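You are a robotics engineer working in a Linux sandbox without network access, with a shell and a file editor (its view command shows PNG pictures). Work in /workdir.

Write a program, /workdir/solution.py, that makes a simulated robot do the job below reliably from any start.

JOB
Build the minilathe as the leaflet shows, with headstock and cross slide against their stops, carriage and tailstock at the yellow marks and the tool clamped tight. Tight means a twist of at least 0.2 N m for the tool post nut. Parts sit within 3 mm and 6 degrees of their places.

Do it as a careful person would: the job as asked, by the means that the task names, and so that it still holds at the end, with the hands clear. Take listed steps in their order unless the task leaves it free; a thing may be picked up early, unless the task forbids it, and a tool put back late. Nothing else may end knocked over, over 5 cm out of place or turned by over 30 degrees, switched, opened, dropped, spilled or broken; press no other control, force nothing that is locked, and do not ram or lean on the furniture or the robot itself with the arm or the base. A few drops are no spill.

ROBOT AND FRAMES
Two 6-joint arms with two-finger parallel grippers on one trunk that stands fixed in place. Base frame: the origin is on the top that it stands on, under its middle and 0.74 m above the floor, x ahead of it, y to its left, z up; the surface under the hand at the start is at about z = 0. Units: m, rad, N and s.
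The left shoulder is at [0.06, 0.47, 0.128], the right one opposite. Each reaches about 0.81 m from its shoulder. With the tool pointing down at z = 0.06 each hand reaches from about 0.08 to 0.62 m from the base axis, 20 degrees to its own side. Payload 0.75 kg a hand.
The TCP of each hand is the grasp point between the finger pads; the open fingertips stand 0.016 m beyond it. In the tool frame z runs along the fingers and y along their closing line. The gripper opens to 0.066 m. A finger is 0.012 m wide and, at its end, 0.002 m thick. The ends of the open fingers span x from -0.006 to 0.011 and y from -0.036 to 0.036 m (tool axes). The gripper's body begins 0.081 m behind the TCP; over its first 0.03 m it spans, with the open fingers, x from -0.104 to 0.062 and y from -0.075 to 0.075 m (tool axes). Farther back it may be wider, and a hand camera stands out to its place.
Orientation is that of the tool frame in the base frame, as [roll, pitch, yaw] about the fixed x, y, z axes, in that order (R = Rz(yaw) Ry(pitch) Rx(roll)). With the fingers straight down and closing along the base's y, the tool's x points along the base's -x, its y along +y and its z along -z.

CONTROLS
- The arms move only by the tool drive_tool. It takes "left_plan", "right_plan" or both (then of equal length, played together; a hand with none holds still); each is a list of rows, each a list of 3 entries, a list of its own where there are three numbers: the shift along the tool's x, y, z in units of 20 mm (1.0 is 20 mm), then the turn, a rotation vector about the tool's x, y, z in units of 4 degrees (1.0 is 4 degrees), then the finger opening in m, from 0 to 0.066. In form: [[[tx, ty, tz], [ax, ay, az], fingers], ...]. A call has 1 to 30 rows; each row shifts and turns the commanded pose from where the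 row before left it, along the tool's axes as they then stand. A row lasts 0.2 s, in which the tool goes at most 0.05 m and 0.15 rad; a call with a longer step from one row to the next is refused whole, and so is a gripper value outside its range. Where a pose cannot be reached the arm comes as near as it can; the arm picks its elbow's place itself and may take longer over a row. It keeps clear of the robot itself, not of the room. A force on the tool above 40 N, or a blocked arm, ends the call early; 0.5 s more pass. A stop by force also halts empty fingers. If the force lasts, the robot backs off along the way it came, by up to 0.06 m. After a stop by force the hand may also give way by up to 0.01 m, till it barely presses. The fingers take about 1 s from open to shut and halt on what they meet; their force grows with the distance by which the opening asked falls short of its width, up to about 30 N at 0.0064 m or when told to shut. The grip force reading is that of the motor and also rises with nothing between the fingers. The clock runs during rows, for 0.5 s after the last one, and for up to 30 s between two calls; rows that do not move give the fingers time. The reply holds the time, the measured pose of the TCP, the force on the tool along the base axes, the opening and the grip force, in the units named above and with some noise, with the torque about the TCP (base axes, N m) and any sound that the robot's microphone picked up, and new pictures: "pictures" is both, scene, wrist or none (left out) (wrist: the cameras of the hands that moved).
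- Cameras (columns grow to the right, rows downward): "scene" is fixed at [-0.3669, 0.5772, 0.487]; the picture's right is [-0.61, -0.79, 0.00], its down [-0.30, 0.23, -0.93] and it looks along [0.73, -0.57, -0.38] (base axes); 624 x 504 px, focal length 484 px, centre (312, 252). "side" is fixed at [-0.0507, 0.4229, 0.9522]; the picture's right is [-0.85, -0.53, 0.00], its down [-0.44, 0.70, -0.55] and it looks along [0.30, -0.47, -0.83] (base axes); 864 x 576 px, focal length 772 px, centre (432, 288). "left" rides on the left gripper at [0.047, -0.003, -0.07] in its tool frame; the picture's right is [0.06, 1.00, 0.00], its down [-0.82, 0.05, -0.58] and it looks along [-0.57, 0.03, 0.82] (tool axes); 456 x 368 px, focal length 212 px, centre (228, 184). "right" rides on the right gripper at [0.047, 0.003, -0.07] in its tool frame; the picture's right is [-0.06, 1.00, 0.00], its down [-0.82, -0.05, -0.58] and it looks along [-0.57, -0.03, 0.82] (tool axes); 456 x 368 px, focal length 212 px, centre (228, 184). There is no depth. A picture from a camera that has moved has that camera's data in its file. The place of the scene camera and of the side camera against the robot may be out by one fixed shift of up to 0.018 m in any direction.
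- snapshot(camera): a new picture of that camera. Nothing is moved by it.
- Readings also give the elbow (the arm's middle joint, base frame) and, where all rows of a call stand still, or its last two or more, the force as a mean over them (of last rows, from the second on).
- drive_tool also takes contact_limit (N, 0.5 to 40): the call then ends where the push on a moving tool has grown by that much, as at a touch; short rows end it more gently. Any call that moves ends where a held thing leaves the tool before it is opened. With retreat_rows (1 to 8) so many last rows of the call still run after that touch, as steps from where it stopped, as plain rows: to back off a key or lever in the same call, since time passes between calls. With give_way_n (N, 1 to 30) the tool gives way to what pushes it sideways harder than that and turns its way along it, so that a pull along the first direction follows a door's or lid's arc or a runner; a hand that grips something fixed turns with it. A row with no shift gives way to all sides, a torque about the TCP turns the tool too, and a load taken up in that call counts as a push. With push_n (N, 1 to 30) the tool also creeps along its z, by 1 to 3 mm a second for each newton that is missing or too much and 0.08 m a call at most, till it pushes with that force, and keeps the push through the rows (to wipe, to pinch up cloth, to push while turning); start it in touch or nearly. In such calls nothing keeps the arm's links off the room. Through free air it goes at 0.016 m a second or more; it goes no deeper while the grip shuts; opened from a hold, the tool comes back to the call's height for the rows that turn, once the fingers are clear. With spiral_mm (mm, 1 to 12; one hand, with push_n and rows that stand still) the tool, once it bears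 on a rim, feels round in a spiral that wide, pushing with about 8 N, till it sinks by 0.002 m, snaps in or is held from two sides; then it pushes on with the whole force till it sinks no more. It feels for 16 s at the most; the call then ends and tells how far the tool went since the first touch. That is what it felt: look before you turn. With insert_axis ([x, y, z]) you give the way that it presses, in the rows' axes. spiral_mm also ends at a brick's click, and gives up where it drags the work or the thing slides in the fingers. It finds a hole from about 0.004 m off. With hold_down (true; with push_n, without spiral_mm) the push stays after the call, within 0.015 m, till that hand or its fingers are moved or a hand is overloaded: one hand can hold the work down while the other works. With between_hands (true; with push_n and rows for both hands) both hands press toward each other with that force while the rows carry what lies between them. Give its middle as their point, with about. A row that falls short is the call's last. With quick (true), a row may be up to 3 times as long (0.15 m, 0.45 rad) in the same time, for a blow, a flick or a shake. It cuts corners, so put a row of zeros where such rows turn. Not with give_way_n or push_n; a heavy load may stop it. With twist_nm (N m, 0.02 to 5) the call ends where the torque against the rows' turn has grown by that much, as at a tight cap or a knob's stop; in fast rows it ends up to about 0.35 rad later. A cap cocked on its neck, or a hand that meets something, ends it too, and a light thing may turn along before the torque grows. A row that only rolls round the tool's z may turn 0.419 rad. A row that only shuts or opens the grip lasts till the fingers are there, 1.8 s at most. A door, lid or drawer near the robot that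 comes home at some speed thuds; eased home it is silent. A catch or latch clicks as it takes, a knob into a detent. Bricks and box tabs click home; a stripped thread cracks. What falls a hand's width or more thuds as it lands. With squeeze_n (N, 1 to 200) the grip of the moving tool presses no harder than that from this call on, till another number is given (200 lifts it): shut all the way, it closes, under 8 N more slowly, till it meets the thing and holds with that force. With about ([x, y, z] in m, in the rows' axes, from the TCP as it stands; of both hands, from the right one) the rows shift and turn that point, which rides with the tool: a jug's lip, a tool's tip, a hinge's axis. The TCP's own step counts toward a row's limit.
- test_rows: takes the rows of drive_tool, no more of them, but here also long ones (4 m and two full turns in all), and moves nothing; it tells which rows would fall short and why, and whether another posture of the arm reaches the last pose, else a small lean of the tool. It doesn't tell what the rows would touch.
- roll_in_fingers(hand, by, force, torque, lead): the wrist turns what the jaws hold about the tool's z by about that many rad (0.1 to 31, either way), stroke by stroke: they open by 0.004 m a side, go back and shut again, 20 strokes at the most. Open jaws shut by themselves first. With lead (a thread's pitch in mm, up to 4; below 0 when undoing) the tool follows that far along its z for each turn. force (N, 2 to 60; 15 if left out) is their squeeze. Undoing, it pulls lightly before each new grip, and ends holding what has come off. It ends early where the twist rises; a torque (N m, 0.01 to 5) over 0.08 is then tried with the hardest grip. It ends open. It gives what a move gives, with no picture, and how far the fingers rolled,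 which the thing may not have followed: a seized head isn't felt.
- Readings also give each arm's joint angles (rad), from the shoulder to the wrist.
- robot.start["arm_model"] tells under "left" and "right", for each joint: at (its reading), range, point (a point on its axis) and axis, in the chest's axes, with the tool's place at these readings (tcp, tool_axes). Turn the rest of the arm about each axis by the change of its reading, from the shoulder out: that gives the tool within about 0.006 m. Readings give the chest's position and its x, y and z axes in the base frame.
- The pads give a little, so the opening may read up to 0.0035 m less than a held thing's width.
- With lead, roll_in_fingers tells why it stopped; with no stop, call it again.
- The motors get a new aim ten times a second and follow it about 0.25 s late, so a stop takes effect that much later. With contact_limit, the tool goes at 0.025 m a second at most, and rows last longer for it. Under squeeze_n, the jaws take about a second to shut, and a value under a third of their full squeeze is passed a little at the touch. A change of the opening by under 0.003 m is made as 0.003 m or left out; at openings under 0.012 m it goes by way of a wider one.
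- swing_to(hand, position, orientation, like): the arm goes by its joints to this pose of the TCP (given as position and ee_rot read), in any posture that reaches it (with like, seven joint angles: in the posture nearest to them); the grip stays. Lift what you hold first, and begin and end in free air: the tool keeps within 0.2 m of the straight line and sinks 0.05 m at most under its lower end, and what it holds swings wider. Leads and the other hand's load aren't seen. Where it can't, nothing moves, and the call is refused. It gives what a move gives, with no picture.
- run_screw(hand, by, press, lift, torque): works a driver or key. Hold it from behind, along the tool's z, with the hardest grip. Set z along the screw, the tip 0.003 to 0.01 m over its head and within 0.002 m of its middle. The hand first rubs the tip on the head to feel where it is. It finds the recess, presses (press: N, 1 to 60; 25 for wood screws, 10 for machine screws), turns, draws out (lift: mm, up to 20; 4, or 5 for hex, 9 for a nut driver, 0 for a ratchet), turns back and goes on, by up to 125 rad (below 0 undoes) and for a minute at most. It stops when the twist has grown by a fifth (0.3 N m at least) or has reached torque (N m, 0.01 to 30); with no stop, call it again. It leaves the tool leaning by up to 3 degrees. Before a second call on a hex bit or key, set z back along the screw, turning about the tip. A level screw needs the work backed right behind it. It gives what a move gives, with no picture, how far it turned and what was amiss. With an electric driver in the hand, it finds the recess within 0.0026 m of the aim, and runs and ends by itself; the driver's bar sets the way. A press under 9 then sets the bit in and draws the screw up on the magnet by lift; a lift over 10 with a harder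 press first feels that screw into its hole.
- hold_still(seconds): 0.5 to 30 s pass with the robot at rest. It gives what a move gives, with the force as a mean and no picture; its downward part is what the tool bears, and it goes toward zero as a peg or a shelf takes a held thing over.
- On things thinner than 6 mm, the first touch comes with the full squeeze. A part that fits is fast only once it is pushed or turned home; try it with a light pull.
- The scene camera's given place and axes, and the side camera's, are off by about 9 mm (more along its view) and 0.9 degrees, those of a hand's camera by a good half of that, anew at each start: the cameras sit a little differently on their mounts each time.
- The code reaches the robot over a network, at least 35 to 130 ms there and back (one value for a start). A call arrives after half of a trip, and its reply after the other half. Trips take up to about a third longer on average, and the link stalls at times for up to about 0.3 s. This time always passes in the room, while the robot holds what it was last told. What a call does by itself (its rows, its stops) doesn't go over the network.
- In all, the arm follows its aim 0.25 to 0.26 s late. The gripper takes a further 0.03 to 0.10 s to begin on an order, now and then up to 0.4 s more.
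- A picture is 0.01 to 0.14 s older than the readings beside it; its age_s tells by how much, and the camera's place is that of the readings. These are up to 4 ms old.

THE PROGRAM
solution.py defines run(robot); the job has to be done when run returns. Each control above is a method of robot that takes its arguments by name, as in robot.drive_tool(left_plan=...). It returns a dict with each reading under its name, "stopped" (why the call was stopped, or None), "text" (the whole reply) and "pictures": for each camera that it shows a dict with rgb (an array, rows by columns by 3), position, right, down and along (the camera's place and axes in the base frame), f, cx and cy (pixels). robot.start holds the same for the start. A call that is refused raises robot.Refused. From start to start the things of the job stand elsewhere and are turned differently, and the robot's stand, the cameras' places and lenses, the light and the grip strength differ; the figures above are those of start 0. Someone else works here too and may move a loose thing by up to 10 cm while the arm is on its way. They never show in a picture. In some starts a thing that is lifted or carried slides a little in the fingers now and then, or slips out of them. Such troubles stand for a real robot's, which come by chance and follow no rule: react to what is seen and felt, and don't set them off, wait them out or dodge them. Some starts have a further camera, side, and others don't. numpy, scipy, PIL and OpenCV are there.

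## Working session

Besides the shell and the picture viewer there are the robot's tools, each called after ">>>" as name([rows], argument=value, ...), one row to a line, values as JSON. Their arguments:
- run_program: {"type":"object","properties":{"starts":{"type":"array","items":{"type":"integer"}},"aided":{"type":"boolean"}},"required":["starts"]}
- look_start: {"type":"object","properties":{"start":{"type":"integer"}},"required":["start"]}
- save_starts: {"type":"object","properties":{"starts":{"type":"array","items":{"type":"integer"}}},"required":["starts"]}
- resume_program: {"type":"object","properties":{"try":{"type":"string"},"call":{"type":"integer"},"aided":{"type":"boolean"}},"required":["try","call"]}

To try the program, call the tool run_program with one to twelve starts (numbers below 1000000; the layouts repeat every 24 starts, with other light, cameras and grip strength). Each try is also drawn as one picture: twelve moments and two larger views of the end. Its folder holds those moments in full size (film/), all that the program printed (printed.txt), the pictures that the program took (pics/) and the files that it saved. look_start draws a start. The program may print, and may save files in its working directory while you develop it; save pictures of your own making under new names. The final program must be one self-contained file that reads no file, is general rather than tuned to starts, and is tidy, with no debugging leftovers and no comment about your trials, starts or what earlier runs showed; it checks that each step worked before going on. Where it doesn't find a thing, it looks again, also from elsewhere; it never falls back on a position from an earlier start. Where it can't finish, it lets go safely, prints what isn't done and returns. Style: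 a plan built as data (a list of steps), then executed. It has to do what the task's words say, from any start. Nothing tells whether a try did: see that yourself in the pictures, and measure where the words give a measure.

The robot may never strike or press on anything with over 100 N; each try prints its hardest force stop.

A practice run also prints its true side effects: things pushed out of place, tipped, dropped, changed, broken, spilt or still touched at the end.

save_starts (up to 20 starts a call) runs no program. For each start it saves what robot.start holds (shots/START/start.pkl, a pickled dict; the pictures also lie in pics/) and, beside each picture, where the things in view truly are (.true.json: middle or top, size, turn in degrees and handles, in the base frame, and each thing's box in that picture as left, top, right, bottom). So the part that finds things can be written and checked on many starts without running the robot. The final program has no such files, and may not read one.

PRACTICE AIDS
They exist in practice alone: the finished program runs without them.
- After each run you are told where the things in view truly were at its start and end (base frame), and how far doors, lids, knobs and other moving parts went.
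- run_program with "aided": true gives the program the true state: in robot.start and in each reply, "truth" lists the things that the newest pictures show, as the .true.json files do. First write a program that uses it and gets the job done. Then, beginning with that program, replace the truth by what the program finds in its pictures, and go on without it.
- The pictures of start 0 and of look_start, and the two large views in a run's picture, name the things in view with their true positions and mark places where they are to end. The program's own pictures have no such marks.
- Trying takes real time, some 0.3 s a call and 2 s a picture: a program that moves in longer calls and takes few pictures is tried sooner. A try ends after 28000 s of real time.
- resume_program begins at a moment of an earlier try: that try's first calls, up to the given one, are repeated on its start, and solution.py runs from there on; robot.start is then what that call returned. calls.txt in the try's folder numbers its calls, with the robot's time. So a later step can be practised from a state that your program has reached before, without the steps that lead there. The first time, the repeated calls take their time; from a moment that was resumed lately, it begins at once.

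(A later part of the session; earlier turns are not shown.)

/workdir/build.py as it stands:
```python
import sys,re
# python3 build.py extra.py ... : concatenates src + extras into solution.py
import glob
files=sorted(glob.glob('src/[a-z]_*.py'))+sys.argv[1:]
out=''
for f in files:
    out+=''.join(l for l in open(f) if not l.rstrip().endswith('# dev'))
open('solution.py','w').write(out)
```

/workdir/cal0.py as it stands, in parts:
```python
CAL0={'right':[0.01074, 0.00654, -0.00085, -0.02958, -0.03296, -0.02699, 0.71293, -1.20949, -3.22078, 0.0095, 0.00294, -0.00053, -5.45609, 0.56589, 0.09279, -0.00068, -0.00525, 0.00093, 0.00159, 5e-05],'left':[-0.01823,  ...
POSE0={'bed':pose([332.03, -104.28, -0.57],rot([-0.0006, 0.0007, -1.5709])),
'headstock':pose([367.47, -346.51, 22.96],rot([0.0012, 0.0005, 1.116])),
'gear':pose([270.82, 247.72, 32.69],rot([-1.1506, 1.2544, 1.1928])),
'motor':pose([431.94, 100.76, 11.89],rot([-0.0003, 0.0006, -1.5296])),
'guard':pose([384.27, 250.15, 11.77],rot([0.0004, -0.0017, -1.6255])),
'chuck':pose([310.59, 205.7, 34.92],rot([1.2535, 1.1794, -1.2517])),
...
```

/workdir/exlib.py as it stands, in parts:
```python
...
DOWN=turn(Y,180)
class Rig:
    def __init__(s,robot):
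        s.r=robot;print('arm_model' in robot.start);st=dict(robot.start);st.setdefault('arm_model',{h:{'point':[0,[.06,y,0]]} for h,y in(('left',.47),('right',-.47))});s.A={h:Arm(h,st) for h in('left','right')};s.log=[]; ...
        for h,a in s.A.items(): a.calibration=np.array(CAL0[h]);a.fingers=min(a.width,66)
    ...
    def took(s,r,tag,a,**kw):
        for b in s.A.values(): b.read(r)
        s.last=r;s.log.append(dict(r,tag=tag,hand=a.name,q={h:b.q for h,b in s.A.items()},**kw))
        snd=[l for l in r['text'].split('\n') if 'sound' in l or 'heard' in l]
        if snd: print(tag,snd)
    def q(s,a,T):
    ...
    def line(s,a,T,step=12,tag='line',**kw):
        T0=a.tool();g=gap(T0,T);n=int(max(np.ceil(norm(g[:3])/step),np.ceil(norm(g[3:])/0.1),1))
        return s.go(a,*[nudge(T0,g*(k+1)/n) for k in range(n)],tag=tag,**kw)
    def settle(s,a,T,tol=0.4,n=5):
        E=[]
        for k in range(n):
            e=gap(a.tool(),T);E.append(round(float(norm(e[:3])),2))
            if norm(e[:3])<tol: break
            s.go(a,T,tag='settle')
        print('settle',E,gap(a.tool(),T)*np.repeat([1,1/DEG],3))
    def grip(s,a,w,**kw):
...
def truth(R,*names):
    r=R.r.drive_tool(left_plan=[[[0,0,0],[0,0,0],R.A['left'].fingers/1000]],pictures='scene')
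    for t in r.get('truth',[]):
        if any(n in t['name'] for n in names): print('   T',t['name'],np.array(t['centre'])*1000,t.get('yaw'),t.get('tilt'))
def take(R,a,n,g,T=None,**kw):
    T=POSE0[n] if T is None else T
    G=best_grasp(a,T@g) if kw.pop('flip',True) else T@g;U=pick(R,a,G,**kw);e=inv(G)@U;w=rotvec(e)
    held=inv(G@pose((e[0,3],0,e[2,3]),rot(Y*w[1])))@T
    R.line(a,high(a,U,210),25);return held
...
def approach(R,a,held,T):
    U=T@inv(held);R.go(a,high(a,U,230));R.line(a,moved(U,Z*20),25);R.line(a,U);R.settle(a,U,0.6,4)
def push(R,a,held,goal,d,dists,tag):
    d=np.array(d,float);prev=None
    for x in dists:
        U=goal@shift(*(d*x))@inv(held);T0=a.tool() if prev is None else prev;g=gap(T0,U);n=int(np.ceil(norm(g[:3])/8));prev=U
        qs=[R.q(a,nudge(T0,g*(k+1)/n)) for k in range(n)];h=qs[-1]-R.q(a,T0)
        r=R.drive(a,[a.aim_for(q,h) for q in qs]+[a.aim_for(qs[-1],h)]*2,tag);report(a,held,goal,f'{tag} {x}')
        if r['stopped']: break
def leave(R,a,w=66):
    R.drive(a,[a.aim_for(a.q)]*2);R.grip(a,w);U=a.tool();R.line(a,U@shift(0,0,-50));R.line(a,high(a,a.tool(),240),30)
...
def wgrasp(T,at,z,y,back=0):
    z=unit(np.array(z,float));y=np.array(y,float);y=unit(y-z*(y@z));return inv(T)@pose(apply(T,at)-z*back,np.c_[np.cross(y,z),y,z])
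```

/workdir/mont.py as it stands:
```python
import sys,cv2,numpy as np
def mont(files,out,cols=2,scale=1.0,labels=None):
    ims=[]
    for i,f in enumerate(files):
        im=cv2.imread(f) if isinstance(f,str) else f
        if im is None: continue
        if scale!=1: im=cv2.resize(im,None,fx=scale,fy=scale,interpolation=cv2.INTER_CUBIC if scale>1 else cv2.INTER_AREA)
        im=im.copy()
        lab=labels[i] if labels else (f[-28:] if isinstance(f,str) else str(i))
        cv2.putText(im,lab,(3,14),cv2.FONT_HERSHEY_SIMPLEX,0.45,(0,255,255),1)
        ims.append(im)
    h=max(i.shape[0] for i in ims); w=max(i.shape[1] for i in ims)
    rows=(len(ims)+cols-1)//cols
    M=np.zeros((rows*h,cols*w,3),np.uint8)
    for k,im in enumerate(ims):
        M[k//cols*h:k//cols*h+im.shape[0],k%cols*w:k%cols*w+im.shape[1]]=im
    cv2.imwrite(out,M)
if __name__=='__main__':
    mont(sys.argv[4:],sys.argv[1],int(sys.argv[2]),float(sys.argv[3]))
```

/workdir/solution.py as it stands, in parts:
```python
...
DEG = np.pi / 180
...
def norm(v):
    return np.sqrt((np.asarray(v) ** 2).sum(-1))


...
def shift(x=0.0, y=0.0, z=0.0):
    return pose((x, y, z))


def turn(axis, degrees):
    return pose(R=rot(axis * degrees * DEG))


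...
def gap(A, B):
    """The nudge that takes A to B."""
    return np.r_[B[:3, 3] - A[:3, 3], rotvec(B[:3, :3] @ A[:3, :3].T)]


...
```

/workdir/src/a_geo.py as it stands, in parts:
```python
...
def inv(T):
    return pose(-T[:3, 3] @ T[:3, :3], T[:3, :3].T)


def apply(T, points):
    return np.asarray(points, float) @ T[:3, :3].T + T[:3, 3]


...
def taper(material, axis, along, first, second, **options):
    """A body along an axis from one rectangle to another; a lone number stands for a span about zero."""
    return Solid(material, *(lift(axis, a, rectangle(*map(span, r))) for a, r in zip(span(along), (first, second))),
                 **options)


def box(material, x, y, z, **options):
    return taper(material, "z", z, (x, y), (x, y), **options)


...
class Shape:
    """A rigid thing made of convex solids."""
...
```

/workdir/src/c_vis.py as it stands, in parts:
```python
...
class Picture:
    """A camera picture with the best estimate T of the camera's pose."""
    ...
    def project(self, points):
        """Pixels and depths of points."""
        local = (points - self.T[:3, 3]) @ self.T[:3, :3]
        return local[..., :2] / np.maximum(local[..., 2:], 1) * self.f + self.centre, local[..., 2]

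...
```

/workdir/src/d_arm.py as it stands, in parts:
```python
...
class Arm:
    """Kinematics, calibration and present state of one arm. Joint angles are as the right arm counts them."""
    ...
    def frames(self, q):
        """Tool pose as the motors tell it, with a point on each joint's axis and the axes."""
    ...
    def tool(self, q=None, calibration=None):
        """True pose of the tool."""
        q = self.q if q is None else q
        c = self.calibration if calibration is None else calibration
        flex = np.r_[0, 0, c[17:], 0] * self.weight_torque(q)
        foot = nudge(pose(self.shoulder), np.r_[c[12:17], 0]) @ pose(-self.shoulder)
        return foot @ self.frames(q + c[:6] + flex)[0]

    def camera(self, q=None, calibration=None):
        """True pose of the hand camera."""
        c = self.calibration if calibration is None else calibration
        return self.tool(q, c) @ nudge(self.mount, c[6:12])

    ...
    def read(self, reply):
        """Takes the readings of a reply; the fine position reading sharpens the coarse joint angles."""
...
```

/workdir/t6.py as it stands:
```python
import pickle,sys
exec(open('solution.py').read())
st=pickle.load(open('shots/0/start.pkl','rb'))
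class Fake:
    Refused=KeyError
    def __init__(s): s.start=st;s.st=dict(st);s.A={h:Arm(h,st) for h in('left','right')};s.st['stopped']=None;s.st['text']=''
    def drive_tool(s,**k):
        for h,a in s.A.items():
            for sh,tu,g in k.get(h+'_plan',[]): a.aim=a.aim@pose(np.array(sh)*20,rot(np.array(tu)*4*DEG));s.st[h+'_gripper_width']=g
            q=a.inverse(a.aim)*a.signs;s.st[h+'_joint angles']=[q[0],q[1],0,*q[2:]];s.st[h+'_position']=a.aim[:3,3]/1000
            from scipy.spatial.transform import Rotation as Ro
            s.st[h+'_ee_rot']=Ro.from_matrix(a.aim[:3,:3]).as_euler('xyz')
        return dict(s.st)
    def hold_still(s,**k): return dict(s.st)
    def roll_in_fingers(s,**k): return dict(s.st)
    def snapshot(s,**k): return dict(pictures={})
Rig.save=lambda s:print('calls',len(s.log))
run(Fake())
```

View /workdir/runs/010_start0/film.png

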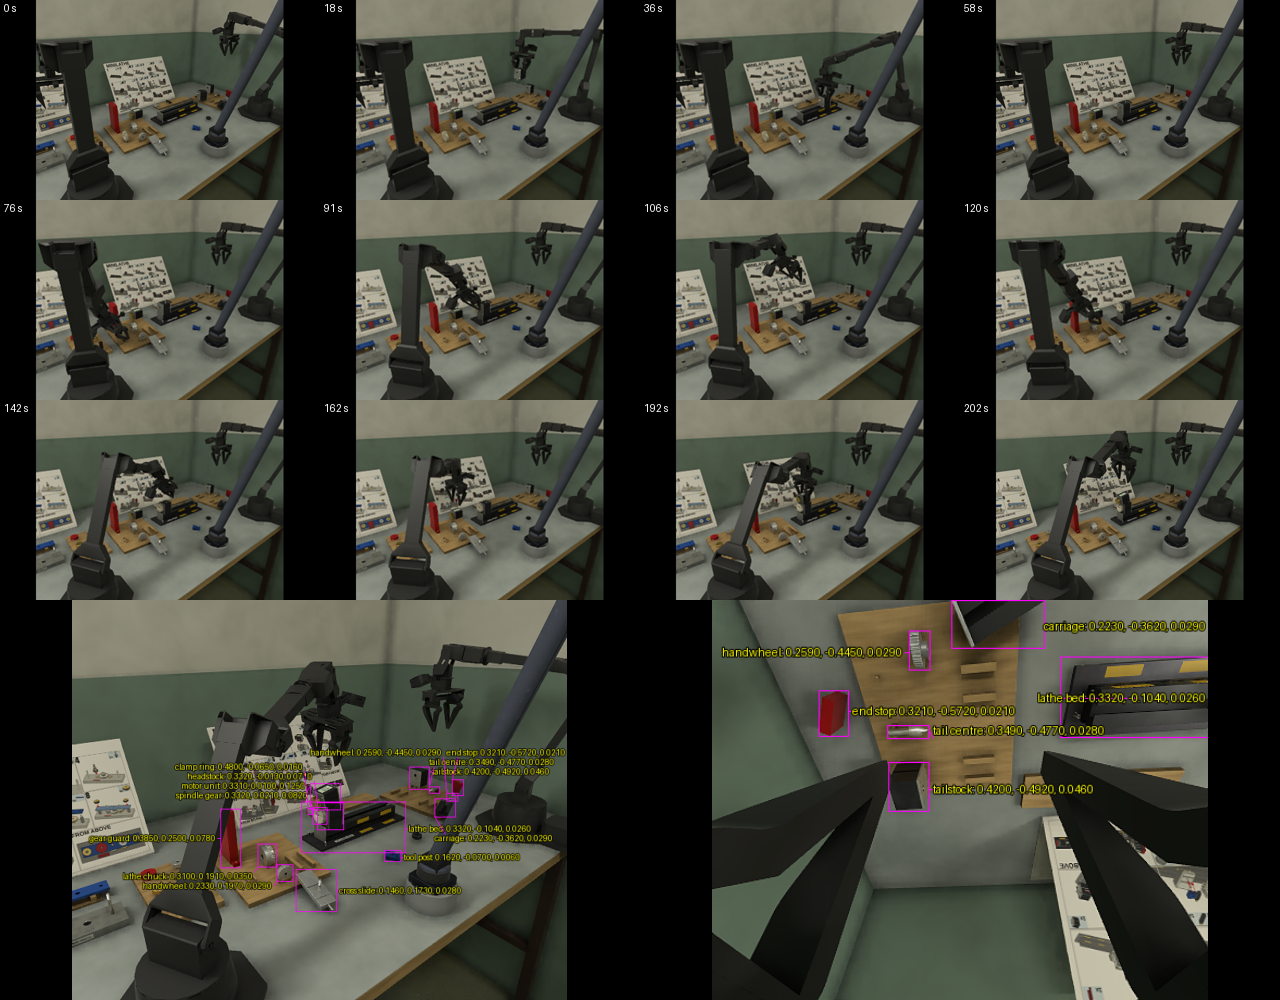

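```bash
cd /workdir && python3 - <<'E'
import pickle
for n in('008','009','010'):
    L=pickle.load(open(f'runs/{n}_start0/log.pkl','rb'));seen=set()
    for i,r in enumerate(L):
        for l in r['text'].split('\n'):
            k=l.split(':')[0]
            if not k.startswith(('left_','right_','time','chest','truth')) and k[:12] not in seen: print(n,i,r['tag'],l[:200]);seen.add(k[:12])
E
head -50 runs/010_start0/calls.txt | tail -20 | tr '\n' ';'; python3 - <<'E'
import pickle
L=pickle.load(open(f'/workdir/runs/010_start0/log.pkl','rb'));print([(r['time'],r['tag']) for r in L[:24]])
E
```

```text
008 0 go right joints allow a turn about the tool's z of: [3.665, -2.269]
008 11 go left joints allow a turn about the tool's z of: [2.094, -3.84]
008 62 line stops so far: 1, the hardest at 40 N
008 62 line stopped in row 4 (right hand): the force on the tool passed its limit at 40 N (the readings are from after the stop); the commanded pose is now the measured one
009 0 go right joints allow a turn about the tool's z of: [3.665, -2.269]
010 0 go left joints allow a turn about the tool's z of: [4.712, -1.222]
010 34 line stops so far: 1, the hardest at 42 N
010 34 line stopped in row 7 (left hand): the force on the tool passed its limit at 42 N (the readings are from after the stop); the commanded pose is now the measured one
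31 57.2 s drive_tool;32 58.0 s drive_tool;33 62.0 s drive_tool;34 62.9 s drive_tool;35 64.9 s drive_tool;36 66.3 s drive_tool;37 67.7 s drive_tool;38 70.0 s drive_tool;39 71.4 s drive_tool;40 72.8 s drive_tool;41 74.1 s drive_tool;42 75.5 s drive_tool;43 78.1 s drive_tool;44 80.6 s drive_tool;45 82.8 s drive_tool;46 84.5 s drive_tool;47 85.8 s drive_tool;48 87.2 s drive_tool;49 88.6 s drive_tool;50 90.0 s drive_tool;[(62.0, 'go'), (62.9, 'grip'), (64.9, 'line'), (66.3, 'settle'), (67.7, 'settle'), (70.0, 'line'), (71.4, 'settle'), (72.8, 'settle'), (74.1, 'settle'), (75.5, 'grip'), (78.1, 'line'), (80.6, 'go'), (82.8, 'line'), (84.5, 'line'), (85.8, 'settle'), (87.2, 'settle'), (88.6, 'settle'), (90.0, 'settle'), (91.1, 'gear'), (92.3, 'gear'), (93.5, 'gear'), (94.6, 'gear'), (95.8, 'gear'), (97.8, 'gear')]
```

```bash
cd /workdir && cat > t9.py <<'E'
from ba import *
from src.d_arm import *
exec(open('cal0.py').read())
st=pickle.load(open('shots/0/start.pkl','rb'))
A={h:Arm(h,st) for h in('left','right')}
for h in A: A[h].calibration=np.array(CAL0[h])
L=pickle.load(open('log1.pkl','rb'))
for i,r in enumerate(L):
    if r.get('pictures'): print(i,r.get('tag'),list(r['pictures']),r.get('left_position'),r.get('left_gripper_width'),r.get('right_position'))
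E
python3 t9.py
```

```text
95 g0.05 ['left'] [0.25, 0.2984, 0.2476] 0.05 [0.3006, -0.151, 0.156]
96 g0.035 ['left'] [0.2499, 0.2984, 0.2475] 0.035 [0.3006, -0.151, 0.1561]
97 g0.02 ['left'] [0.2498, 0.2985, 0.2474] 0.02 [0.3006, -0.151, 0.1561]
98 g0.008 ['left'] [0.2498, 0.2986, 0.2473] 0.008 [0.3007, -0.1509, 0.1561]
99 g0.0 ['left'] [0.2497, 0.2986, 0.2473] 0.0 [0.3007, -0.1509, 0.1561]
100 g0.066 ['left'] [0.2496, 0.2987, 0.2473] 0.066 [0.3007, -0.1509, 0.1561]
103 see-90 ['right'] None None None
105 see-45 ['right'] None None None
107 see0 ['right'] None None None
109 see45 ['right'] None None None
111 see90 ['right'] None None None
```

```bash
cd /workdir && cat > t9.py <<'E'
from ba import *
from src.d_arm import *
exec(open('cal0.py').read())
st=pickle.load(open('shots/0/start.pkl','rb'))
A={h:Arm(h,st) for h in('left','right')}
for h in A: A[h].calibration=np.array(CAL0[h])
L=pickle.load(open('log1.pkl','rb'));L8=pickle.load(open('runs/008_start0/log.pkl','rb'))
def views():
    for r,p,cam,seen in [(L[i-1],L[i],'right','left') for i in(103,105,107,109,111)]+[(L8[i],L8[i],'left','right') for i in(76,79,82)]:
        for a in A.values(): a.read(r)
        P=Picture(p['pictures'][cam]);P.T=A[cam].camera();yield P,A[seen].tool(),A[seen].width,A[seen]
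def wire(im,P,T,shape,S,col=(0,255,0)):
    for s in shape.solids:
        u,d=P.project(apply(T,s.corners));u=((u+.5)*S-.5)
        for a,b in s.ends:
            if min(d[a],d[b])>10: cv2.line(im,tuple(np.rint(u[a]).astype(int).tolist()),tuple(np.rint(u[b]).astype(int).tolist()),col,1,cv2.LINE_AA)
def hand(w):
    s=[box('finger',(-25,25),55,(-100,-75)),box('finger',(-104,-60),22,(-130,-81)),box('finger',(30,62),21,(-100,-66))]
    for g in(-1,1): s+=[taper('finger','z',(-55,16),((-22,22),(g*w/2,g*(w/2+30))),((-6,6),(g*w/2,g*(w/2+2))))]
    return Shape(*s)
if __name__=='__main__':
    ims=[];S=2.2
    for P,T,w,a in views():
        im=cv2.resize((255*(P.rgb[...,::-1]/255)**0.5).astype(np.uint8),None,fx=S,fy=S,interpolation=cv2.INTER_CUBIC);wire(im,P,T,hand(w),S)
        u,v=(P.project(apply(T,(0,0,-70)))[0]*S).astype(int);h=250;im=cv2.copyMakeBorder(im,h*3,h*3,h*3,h*3,0)[v+2*h:v+4*h,u+2*h:u+4*h];ims.append(im[::-1,::-1])
    ims.append(ims[0]*0);cv2.imwrite('v/a.png',np.vstack([np.hstack(ims[i:i+3]) for i in(0,3,6)]))
E
python3 t9.py
```

```text
(no output)
```

View /workdir/v/a.png

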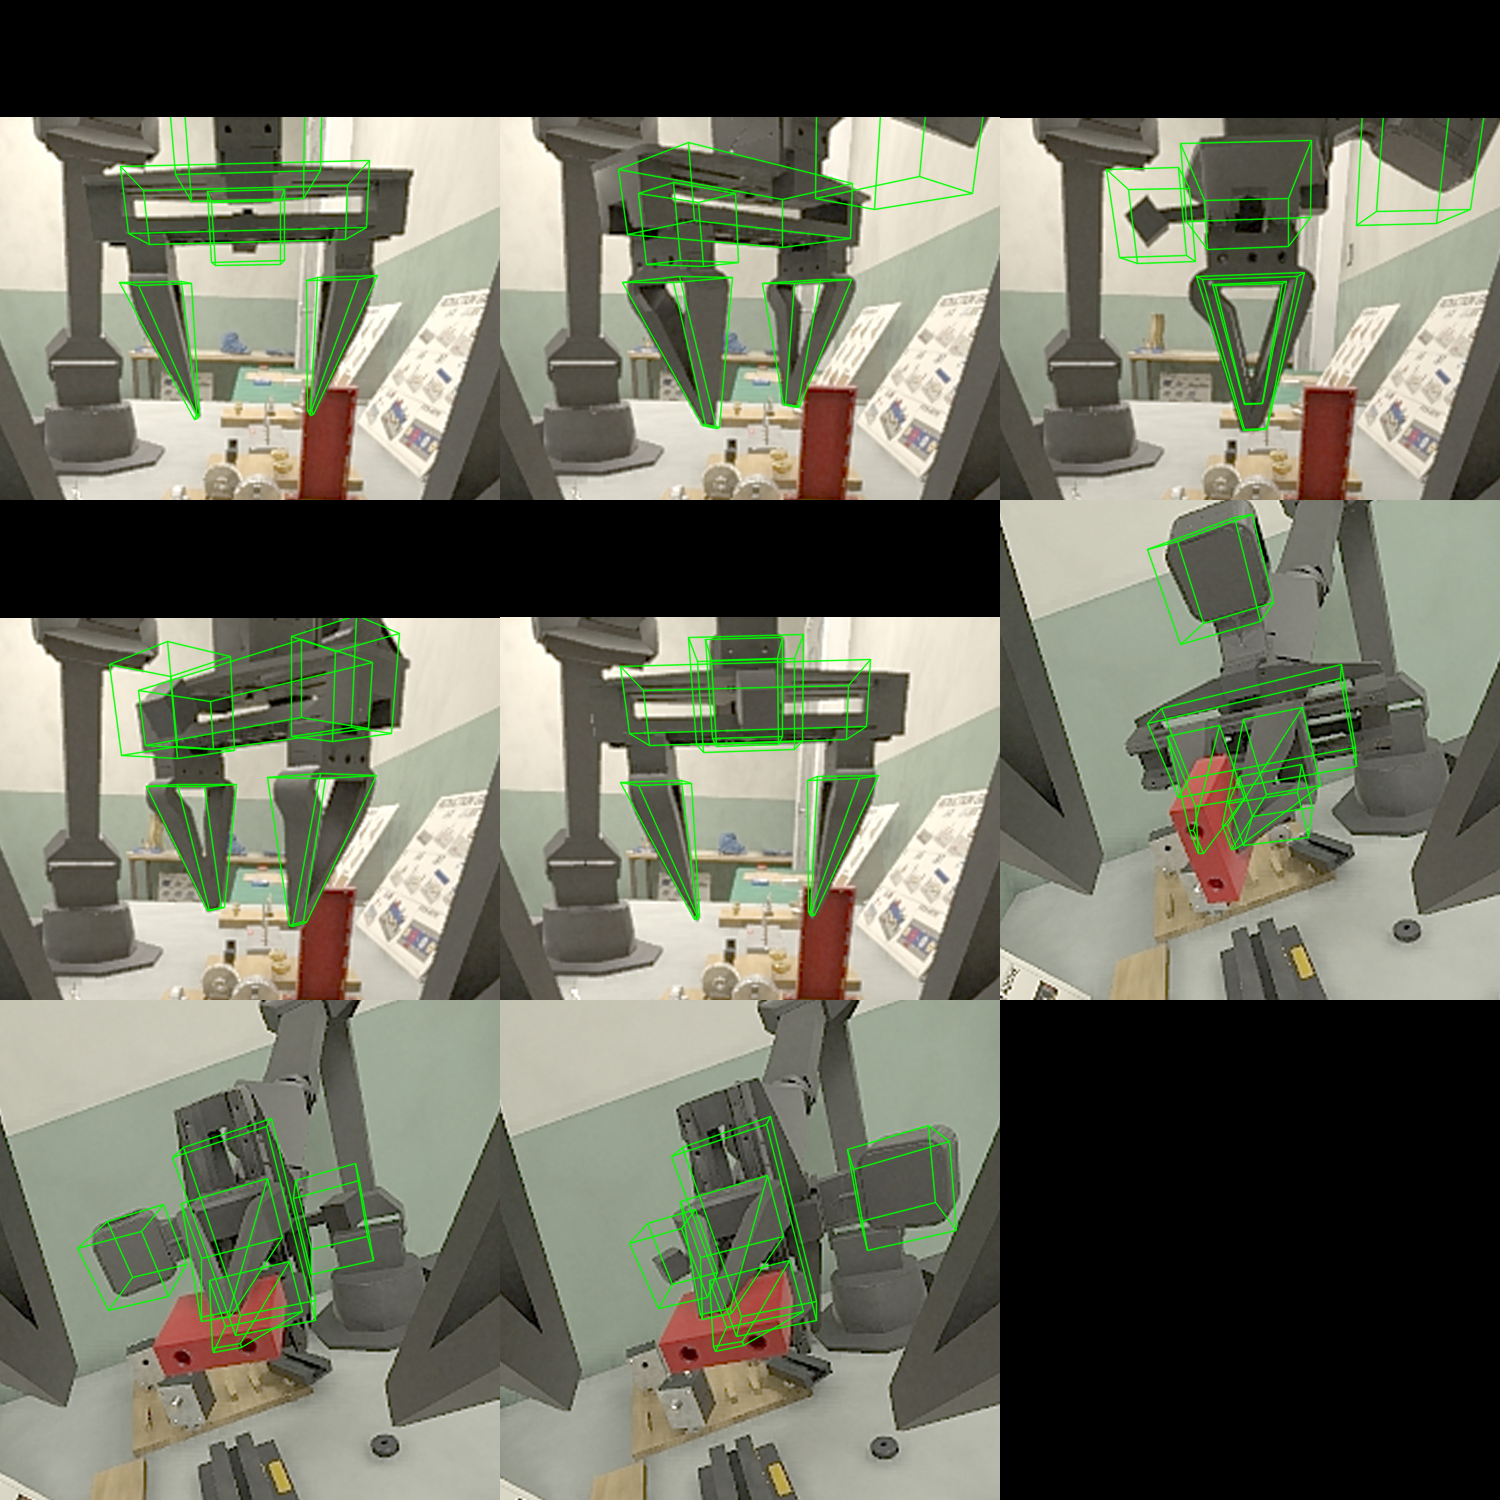

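```bash
cd /workdir
python3 - <<'E'
s=open('exlib.py').read()
s=s.replace("snd=[l for l in r['text'].split('\\n') if 'sound' in l or 'heard' in l]","snd=[l for l in r['text'].split('\\n') if not l.startswith(('left','right','time','chest','truth','stop','pict'))]").replace("print('arm_model' in robot.start);","")
s=s.replace("if snd: print","if any(snd): print").replace("print('settle',E,gap(a.tool(),T)*np.repeat([1,1/DEG],3))","if E[-1]>3: print('settle',E)")
open('exlib.py','w').write(s)
E
cat > exp5.py <<'E'

def main(R,L,A):
    B=POSE0['bed'];H=B@shift(-99.4,0,44.2)
    T=POSE0['chuck'];g=wgrasp(T,(0,0,13),-Z*.985+T[:3,2]*.17,-np.cross(Z,T[:3,2]),6);print((T@g)[:3,0]);held=take(R,L,'chuck',g,flip=False)
    G=H@shift(24.8,0,37.7)@turn(Y,90);G=min((G@turn(Z,a) for a in range(0,360,2)),key=lambda G:norm(gap(G,T)[3:]))
    approach(R,L,held,G@shift(0,0,32));push(R,L,held,G,(0,0,-1),(-26,-22,-18,-13,-9,-5,0),'chuck');truth(R,'chuck','head','gear');push(R,L,held,G,(0,0,-1),(3,6,9,12),'chuck');truth(R,'chuck','head')
    push(R,L,held,G,(0,0,-1),(0,-4,-10),'pull');truth(R,'chuck','head');push(R,L,held,G,(0,0,-1),(-4,0,4,8),'chuck')
    leave(R,L);truth(R,'gear','head','chuck')
    held=take(R,L,'motor',shift(0,0,26)@DOWN);G=H@shift(0,0,55.4)
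    approach(R,L,held,G@shift(0,0,16));push(R,L,held,G,(0,0,-1),(-11,-8,-4,0,3,6,10),'motor');truth(R,'motor','head');push(R,L,held,G,(0,0,-1),(0,-4,-8,0,5),'motor')
    leave(R,L);truth(R,'gear','head','chuck','motor')
    held=take(R,L,'guard',shift(0,0,120)@DOWN);G=B@shift(-136.8,0,10)
    approach(R,L,held,G@shift(0,0,16));push(R,L,held,G,(0,0,-1),(-11,-8,-4,0,3,6),'guard');truth(R,'guard')
    leave(R,L);truth(R,'guard','head','chuck','motor')
E
python3 build.py cal0.py exlib.py exp5.py && python3 t6.py | sed -n '1p;$p'; python3 - <<'E'
import numpy as np
exec(open('/workdir/solution.py').read())
print(POSE0['guard'][:3,:3],POSE0['bed'][:3,:3])
E
```

```text
[-0.06 -0.98  0.17]
calls 7
[[-0.05  1.   -0.  ]
 [-1.   -0.05  0.  ]
 [ 0.    0.    1.  ]] [[-0.  1.  0.]
 [-1. -0. -0.]
 [-0. -0.  1.]]Traceback (most recent call last):
  File "/workdir/t6.py", line 18, in <module>
    run(Fake())
    ~~~^^^^^^^^
  File "<string>", line 547, in run
  File "<string>", line 589, in main
  File "<string>", line 567, in approach
  File "<string>", line 524, in line
  File "<string>", line 516, in go
  File "<string>", line 513, in q
RuntimeError: no ik [[  0.    -1.    -0.   332.12]
 [ -0.99   0.    -0.17 -73.72]
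 [  0.17   0.    -0.99 107.65]
 [  0.     0.     0.     1.  ]]
```

```bash
cd /workdir && sed -i 's/-Z\*.985+T\[:3,2\]\*.17,-np.cross/-Z*.97+T[:3,2]*.25,np.cross/; s/G@shift(0,0,32)/G@shift(0,0,28)/' exp5.py && python3 build.py cal0.py exlib.py exp5.py && python3 t6.py | sed -n '1p;$p'
```

```text
[ 0.06  0.97 -0.25]
calls 75
```

>>> resume_program(try="010_start0", call=64, aided=true)

```text
start 0: the program ran to its end; ended at 262 s after 106 calls; force stops 0; side effects: none; picture: runs/011_start0/film.png
truly, at the start (base frame, m): lathe bed middle [0.332, -0.104, 0.026], turned -90.0 degrees; headstock middle [0.367, -0.346, 0.05], turned 64.0 degrees; spindle gear middle [0.271, 0.255, 0.033], turned -86.0 degrees; motor unit middle [0.431, 0.109, 0.032], turned -88.0 degrees; gear guard middle [0.384, 0.25, 0.078], turned -93.0 degrees; lathe chuck middle [0.31, 0.191, 0.035], turned -100.0 degrees; carriage middle [0.223, -0.362, 0.029], turned -155.0 degrees; cross slide middle [0.146, 0.173, 0.028], turned -95.0 degrees; tool post middle [0.162, -0.07, 0.006], turned 40.0 degrees; turning tool middle [0.473, -0.154, 0.023], turned -91.0 degrees; clamp ring middle [0.48, -0.065, 0.016], turned -146.0 degrees; tailstock middle [0.42, -0.492, 0.046], turned -89.0 degrees; tail centre middle [0.349, -0.477, 0.028], turned 91.0 degrees; end stop middle [0.321, -0.572, 0.021], turned -117.0 degrees; handwheel middle [0.233, 0.197, 0.029], turned -93.0 degrees; handwheel middle [0.259, -0.445, 0.029], turned -94.0 degrees
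truly, at the end (base frame, m): lathe bed middle [0.331, -0.102, 0.026], turned -90.0 degrees; headstock middle [0.331, -0.005, 0.071], turned -90.0 degrees; spindle gear middle [0.331, 0.027, 0.082], turned 49.0 degrees; motor unit middle [0.331, 0.002, 0.12], turned -90.0 degrees; gear guard middle [0.33, 0.033, 0.075], turned -90.0 degrees; lathe chuck middle [0.331, -0.046, 0.081], turned 84.0 degrees; carriage middle [0.223, -0.362, 0.029], turned -155.0 degrees; cross slide middle [0.146, 0.173, 0.028], turned -95.0 degrees; tool post middle [0.162, -0.07, 0.006], turned 40.0 degrees; turning tool middle [0.473, -0.154, 0.023], turned -91.0 degrees; clamp ring middle [0.48, -0.065, 0.016], turned -146.0 degrees; tailstock middle [0.42, -0.492, 0.046], turned -89.0 degrees; tail centre middle [0.349, -0.477, 0.028], turned 91.0 degrees; end stop middle [0.321, -0.572, 0.021], turned -117.0 degrees; handwheel middle [0.233, 0.197, 0.03], turned -93.0 degrees; handwheel middle [0.259, -0.445, 0.029], turned -91.0 degrees
ff [-0.72 -1.81  2.92] [ 0.16 -0.26 -0.06] F [ 2.49  9.4  18.2 ] w 46.2
chuck 4 off [-0.5  -2.27 -1.34] [ 0.19 -0.34 -0.11] F [ 1.99 10.8  16.9 ] w 46.2
chuck 8 off [-1.19 -2.44 -2.73] [ 0.2  -0.85  0.07] F [ 3.99 11.81 21.1 ] w 46.2
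grip 66 -> 66.0 0.0
   T headstock [330.  -4.  71.] -90.0 0
   T spindle gear [330.  29.  82.] -3.0 90
   T gear guard [384. 250.  78.] -93.0 0
   T lathe chuck [331. -45.  81.] 82.0 90
grip 66 -> 66.0 0.1
grip 0 -> 43.9 30.2
motor -11 off [ 1.4 -0.4 13. ] [-0.09 -0.28  0.2 ] F [17.6  10.4   0.31] w 43.9
motor -8 off [ 0.85 -0.47  8.31] [-0.03 -0.37  0.21] F [17.9  10.6   1.11] w 43.9
motor -4 off [ 0.69 -0.53  8.1 ] [ 0.14 -0.62  0.23] F [11.4   5.9  -0.99] w 43.9
motor 0 off [ 0.78 -0.33  8.  ] [ 0.37 -0.87  0.22] F [14.3   8.4   4.51] w 43.9
motor 3 off [ 1.31 -0.06  8.01] [ 0.49 -1.08 -0.02] F [9.2  5.6  3.51] w 43.9
motor 6 off [ 1.41 -0.09  7.91] [ 0.69 -1.41 -0.15] F [10.8   5.69  8.81] w 43.9
motor 10 off [ 1.38 -0.19  7.74] [ 0.87 -1.74 -0.21] F [7.5  5.29 9.9 ] w 43.9
   T headstock [331.  -5.  71.] -90.0 0
   T motor unit [332.   3. 127.] -90.0 2
motor 0 off [ 0.23 -0.55  5.77] [ 0.32 -0.58  0.2 ] F [-14.8   -9.6   -7.01] w 43.9
motor -4 off [ 0.26 -0.57  9.44] [ 0.3  -0.53  0.17] F [-16.3   -9.6   -7.61] w 43.9
motor -8 off [ 0.59 -0.44 13.05] [ 0.38 -0.52  0.16] F [-11.8   -7.2   -6.81] w 43.9
motor 0 off [ 0.91 -0.48  4.35] [ 0.25 -0.51  0.15] F [12.1   7.9  -0.59] w 43.9
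motor 5 off [ 1.02 -0.41  0.73] [ 0.36 -0.66  0.16] F [15.8   9.6   5.01] w 43.9
grip 66 -> 65.9 0.1
   T headstock [331.  -5.  71.] -90.0 0
   T spindle gear [331.  28.  82.] 7.0 90
   T motor unit [332.   3. 120.] -90.0 0
   T gear guard [384. 250.  78.] -93.0 0
   T lathe chuck [331. -46.  81.] 86.0 90
grip 66 -> 65.9 0.0
grip 0 -> 54.199999999999996 29.9
guard -11 off [ 1.99 -2.37 11.15] [-0.29 -0.18 -0.42] F [14.1   9.7   3.21] w 54.2
guard -8 off [ 2.79 -1.38  8.08] [ 0.04 -0.27 -0.25] F [-0.1  0.5 -0.6] w 54.2
guard -4 off [ 3.06 -1.45  3.68] [ 0.08 -0.32 -0.25] F [6.3 4.4 3.1] w 54.2
guard 0 off [ 3.12 -1.64  2.27] [ 0.06 -0.33 -0.26] F [2.7 2.  5.5] w 54.2
guard 3 off [ 3.37 -1.49  2.19] [ 0.1  -0.5  -0.23] F [ 8.1   5.59 12.51] w 54.2
guard 6 off [ 3.67 -1.26  2.07] [ 0.21 -0.69 -0.02] F [ 6.7   4.79 14.3 ] w 54.2
   T gear guard [331.  31.  78.] -90.0 1
grip 66 -> 66.0 0.1
   T headstock [331.  -5.  71.] -90.0 0
   T motor unit [331.   2. 120.] -90.0 0
   T gear guard [330.  33.  75.] -90.0 0
   T lathe chuck [331. -46.  81.] 84.0 90
```

```bash
cd /workdir && head -36 runs/011_start0/printed.txt | cut -c1-150
```

```text
[ 0.06  0.97 -0.25]
grip 66 -> 65.8 0.1
grip 0 -> 46.199999999999996 29.6
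chuck -26 off [ 1.43 -1.48 27.98] [-0.03  0.05  0.02] F [ 1.79 11.2  19.  ] w 46.2
chuck -22 off [ 0.56  0.7  23.52] [ 0.05 -0.04 -0.  ] F [ 2.09 11.2  19.7 ] w 46.2
chuck -18 off [-0.18 -0.19 18.76] [ 0.15  0.07 -0.04] F [ 1.59 10.9  17.9 ] w 46.2
chuck -13 off [ 0.34 -0.91 13.38] [ 0.06 -0.12  0.02] F [ 0.79 11.5  18.3 ] w 46.2
chuck -9 off [ 0.04 -0.78  9.93] [-0.16 -0.19 -0.  ] F [ 2.29 10.9  18.8 ] w 46.2
chuck -5 off [ 0.1  -1.39  6.25] [ 0.01 -0.34  0.04] F [ 1.89 11.1  19.4 ] w 46.2
chuck 0 off [-0.24 -1.17  0.48] [ 0.04 -0.35  0.05] F [ 1.49 10.7  17.9 ] w 46.2
   T headstock [332.  -5.  71.] -90.0 0
   T spindle gear [331.  29.  81.] 93.0 90
   T gear guard [384. 250.  78.] -93.0 0
   T lathe chuck [331. -45.  83.] -95.0 90
chuck 3 off [-0.81 -1.23 -0.18] [ 0.08 -0.48  0.26] F [ 8.49 12.31 22.3 ] w 46.2
chuck 6 off [-0.67 -1.23 -0.19] [ 0.08 -1.15  0.43] F [ 6.19 14.91 25.7 ] w 46.2
chuck 9 off [-0.62 -1.29 -0.34] [ 0.09 -1.73  0.54] F [ 6.58 17.81 32.  ] w 46.2
chuck 12 off [-1.04 -1.53 -2.13] [-0.01 -1.95  0.58] F [ 6.78 17.71 33.4 ] w 46.2
   T headstock [331.  -4.  71.] -90.0 1
   T lathe chuck [331. -44.  83.] -65.0 89
pull 0 off [-1.39 -1.87 -2.19] [-0.33  0.25  0.22] F [  8.11  -8.79 -15.1 ] w 46.2
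pull -4 off [-1.56 -1.11  1.48] [-0.16  0.34  0.14] F [  7.91  -9.7  -15.5 ] w 46.2
pull -10 off [-1.44 -0.71  7.7 ] [-0.19  0.34  0.21] F [  8.01  -9.4  -16.2 ] w 46.2
   T headstock [331. -13.  71.] -89.0 1
   T lathe chuck [332. -54.  83.] 109.0 90
chuck -4 off [-0.38 -2.36  6.54] [ 0.07 -0.33 -0.12] F [ 3.89  9.   15.4 ] w 46.2
chuck 0 off [-0.72 -1.81  2.92] [ 0.16 -0.26 -0.06] F [ 2.49  9.4  18.2 ] w 46.2
chuck 4 off [-0.5  -2.27 -1.34] [ 0.19 -0.34 -0.11] F [ 1.99 10.8  16.9 ] w 46.2
chuck 8 off [-1.19 -2.44 -2.73] [ 0.2  -0.85  0.07] F [ 3.99 11.81 21.1 ] w 46.2
grip 66 -> 66.0 0.0
   T headstock [330.  -4.  71.] -90.0 0
   T spindle gear [330.  29.  82.] -3.0 90
   T gear guard [384. 250.  78.] -93.0 0
   T lathe chuck [331. -45.  81.] 82.0 90
grip 66 -> 66.0 0.1
grip 0 -> 43.9 30.2
```

```bash
cd /workdir
python3 mont.py v/m.png 4 0.75 $(for s in 1 2 3 4 5 6 7 8 10 13 17 22; do echo shots/$s/pics/000_right.png; done)
```

```text
(no output)
```

View /workdir/v/m.png

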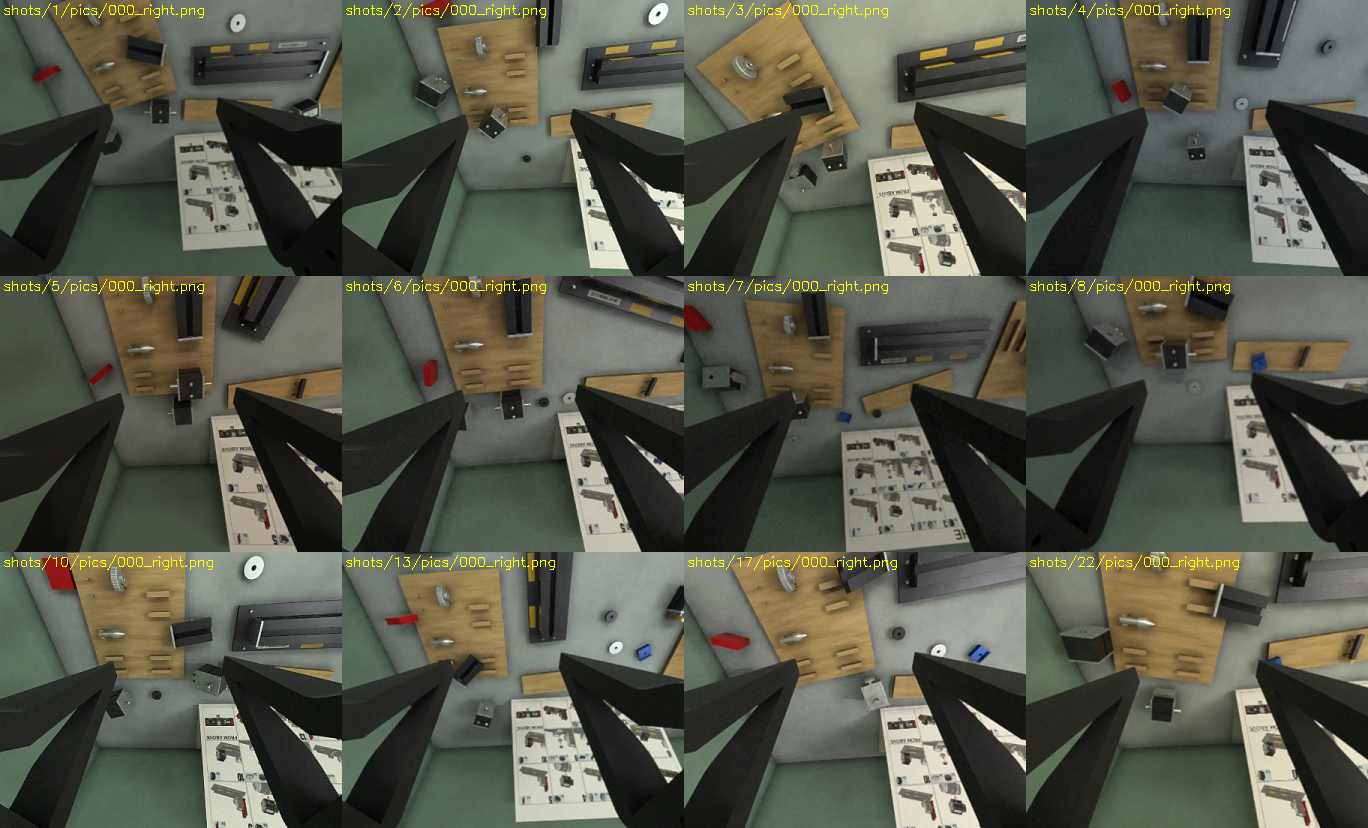

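```bash
cd /workdir && cat > t10.py <<'E'
from ba import *
from src.d_arm import *
for s in range(0,40,2):
    st=pickle.load(open(f'shots/{s}/start.pkl','rb'));o=f'{s:2d}'
    for h in('left','right'):
        a=Arm(h,st);p=Picture(st['pictures'][h]);T=a.frames(a.q)[0];M=inv(T)@p.T
        o+=f" | f{p.f:.0f} {p.rgb.shape[:2]} {M[:3,3].round(1)} {(gap(a.mount,M)[3:]/DEG).round(1)} at{T[:3,3].round(0)}"
    print(o.replace('. ',' '),a.shoulder)
E
python3 t10.py
```

```text
 0 | f212 (368, 456) [ 46.6  -3.1 -69.5] [-0  -0.1 -0 ] at[395 470 203.] | f212 (368, 456) [ 48.9   3.7 -69.8] [-0  -0.1  0.1] at[ 298 -465  313.] [  59.9 -469.9  127.9]
 2 | f212 (368, 456) [ 47.4  -3.5 -69.6] [-0.1 -0.2 -0 ] at[395 469 203.] | f212 (368, 456) [ 46.3   4.7 -69.7] [-0  -0.1  0.1] at[ 291 -400  319.] [  60.  -469.9  128. ]
 4 | f212 (368, 456) [ 47.5  -3.5 -69.3] [ 0.1 -0.1 -0.1] at[395 471 203.] | f212 (368, 456) [ 45.5   4.1 -69.6] [ 0.1 -0   0 ] at[ 298 -394  338.] [  60.  -470.2  127.9]
 6 | f212 (368, 456) [ 46.5  -3  -69.6] [ 0  -0.1 -0 ] at[397 470 284.] | f212 (368, 456) [ 48.9   3.6 -69.6] [ 0.1 -0.1  0 ] at[ 288 -422  290.] [  60.  -470.1  128.1]
 8 | f212 (368, 456) [ 47.7  -2.4 -69.7] [-0  -0.1 -0.1] at[288  -5 221.] | f212 (368, 456) [ 46.7   1.2 -69.7] [ 0  -0.1 -0 ] at[ 338 -445  314.] [  60.  -470.   128.1]
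10 | f212 (368, 456) [ 46.8  -2.4 -69.7] [ 0  -0.1 -0.1] at[396 469 274.] | f212 (368, 456) [ 48.4   2.5 -69.8] [ 0.1 -0.1 -0 ] at[ 320 -354  280.] [  60.  -470.1  127.9]
12 | f212 (368, 456) [ 47.3  -2.2 -69.6] [ 0  -0.1 -0.1] at[396 470 247.] | f212 (368, 456) [ 47.8   1.4 -69.9] [ 0.1 -0.1  0.1] at[ 272 -366  253.] [  60.3 -470.   127.8]
14 | f212 (368, 456) [ 47.6  -3.4 -69.9] [ 0   0  -0.1] at[396 471 244.] | f212 (368, 456) [ 45.8   3.7 -69.7] [ 0.1  0.1 -0 ] at[ 403 -432  249.] [  60. -470.  128.]
16 | f212 (368, 456) [ 47.9  -3.2 -69.5] [-0  -0.1  0 ] at[396 471 294.] | f212 (368, 456) [ 45.4   3.2 -69.4] [ 0.1 -0.1  0.1] at[ 290 -301  300.] [  60.2 -470.   128. ]
18 | f212 (368, 456) [ 47   -2  -69.6] [-0.1 -0  -0 ] at[288  -3 221.] | f212 (368, 456) [ 48.3   1.1 -69.8] [ 0 -0  0.] at[ 283 -381  329.] [  60.  -469.8  128. ]
20 | f212 (368, 456) [ 46.5  -2.8 -69.5] [ 0  -0.1 -0.1] at[395 469 203.] | f212 (368, 456) [ 49    3.5 -69.8] [ 0.1 -0.1 -0.1] at[ 255 -369  342.] [  60.  -469.8  128.1]
22 | f212 (368, 456) [ 46.8  -3  -69.5] [-0  -0  -0.2] at[396 470 237.] | f212 (368, 456) [ 48.9   3.4 -69.7] [ 0.1 -0  -0.1] at[ 386 -344  243.] [  60.1 -469.9  127.9]
24 | f212 (368, 456) [ 47.4  -3.4 -69.5] [-0  -0.1 -0.1] at[396 470 245.] | f212 (368, 456) [ 46.7   4.3 -69.7] [ 0.1 -0  -0 ] at[ 273 -360  252.] [  60.1 -470.1  128. ]
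26 | f212 (368, 456) [ 47.3  -3.5 -69.6] [ 0  -0.1 -0.1] at[395 469 203.] | f212 (368, 456) [ 46.7   4.5 -70 ] [ 0.1 -0.1  0 ] at[ 326 -440  321.] [  60.1 -470.   128.2]
28 | f212 (368, 456) [ 46.9  -3.2 -69.6] [-0 -0 -0.] at[395 471 203.] | f212 (368, 456) [ 48.3   3.9 -69.7] [ 0 -0  0.] at[ 302 -461  314.] [  59.9 -469.9  128.2]
30 | f212 (368, 456) [ 46.9  -2.5 -69.7] [-0.1 -0.1 -0 ] at[288  -4 219.] | f212 (368, 456) [ 48.5   2.9 -69.8] [ 0  -0.1  0 ] at[ 279 -312  345.] [  60.1 -470.   127.8]
32 | f212 (368, 456) [ 46.9  -2.3 -69.6] [-0.1 -0.1 -0 ] at[395 469 203.] | f212 (368, 456) [ 49.7   2.2 -69.1] [-0.1 -0   0 ] at[ 319 -446  306.] [  60.1 -470.1  128.1]
34 | f212 (368, 456) [ 46.4  -3.1 -69.3] [ 0  -0.1 -0.1] at[288  -5 221.] | f212 (368, 456) [ 48.9   4  -69.5] [ 0.1 -0.1  0.1] at[ 335 -366  308.] [  60.  -470.   128.1]
36 | f212 (368, 456) [ 48.1  -3  -69.7] [-0  -0  -0.1] at[395 470 203.] | f212 (368, 456) [ 45.4   2.4 -69.5] [ 0 -0  0.] at[ 349 -382  313.] [  59.9 -470.   128.1]
38 | f212 (368, 456) [ 47.5  -3.7 -69.5] [-0  -0.1  0 ] at[395 471 204.] | f212 (368, 456) [ 46.2   4.5 -69.8] [0  0  0.1] at[ 277 -428  336.] [  60.  -470.2  128. ]
```

```bash
cd /workdir && python3 mont.py v/m.png 3 0.7 shots/0/pics/000_scene.png shots/3/pics/000_scene.png shots/8/pics/000_scene.png shots/0/pics/000_side.png $(ls shots/{1,2,3,4,5,6,7,8}/pics/000_side.png 2>/dev/null | head -2); grep -l "meet the robot" -r runs/*/printed.txt; grep -h "meet the robot" -r runs/*/printed.txt | cut -c1-400 | head -5
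```

```text
runs/005_start0/printed.txt
STOP None ["left hand out of reach, approached as far as the arm can: row 10 (row 10: the arm would meet the robot's body; short by 0.006 m and 0.087 rad)"]
STOP None ["left hand out of reach, approached as far as the arm can: row 2 (row 2: the arm would meet the robot's body; short by 0.007 m and 0.105 rad)"]
STOP None ["left hand out of reach, approached as far as the arm can: row 2 (row 2: the arm would meet the robot's body; short by 0.001 m and 0.122 rad)"]
STOP None ["left hand out of reach, approached as far as the arm can: row 8 (row 8: the arm would meet the robot's body; short by 0.003 m and 0.07 rad)"]
```

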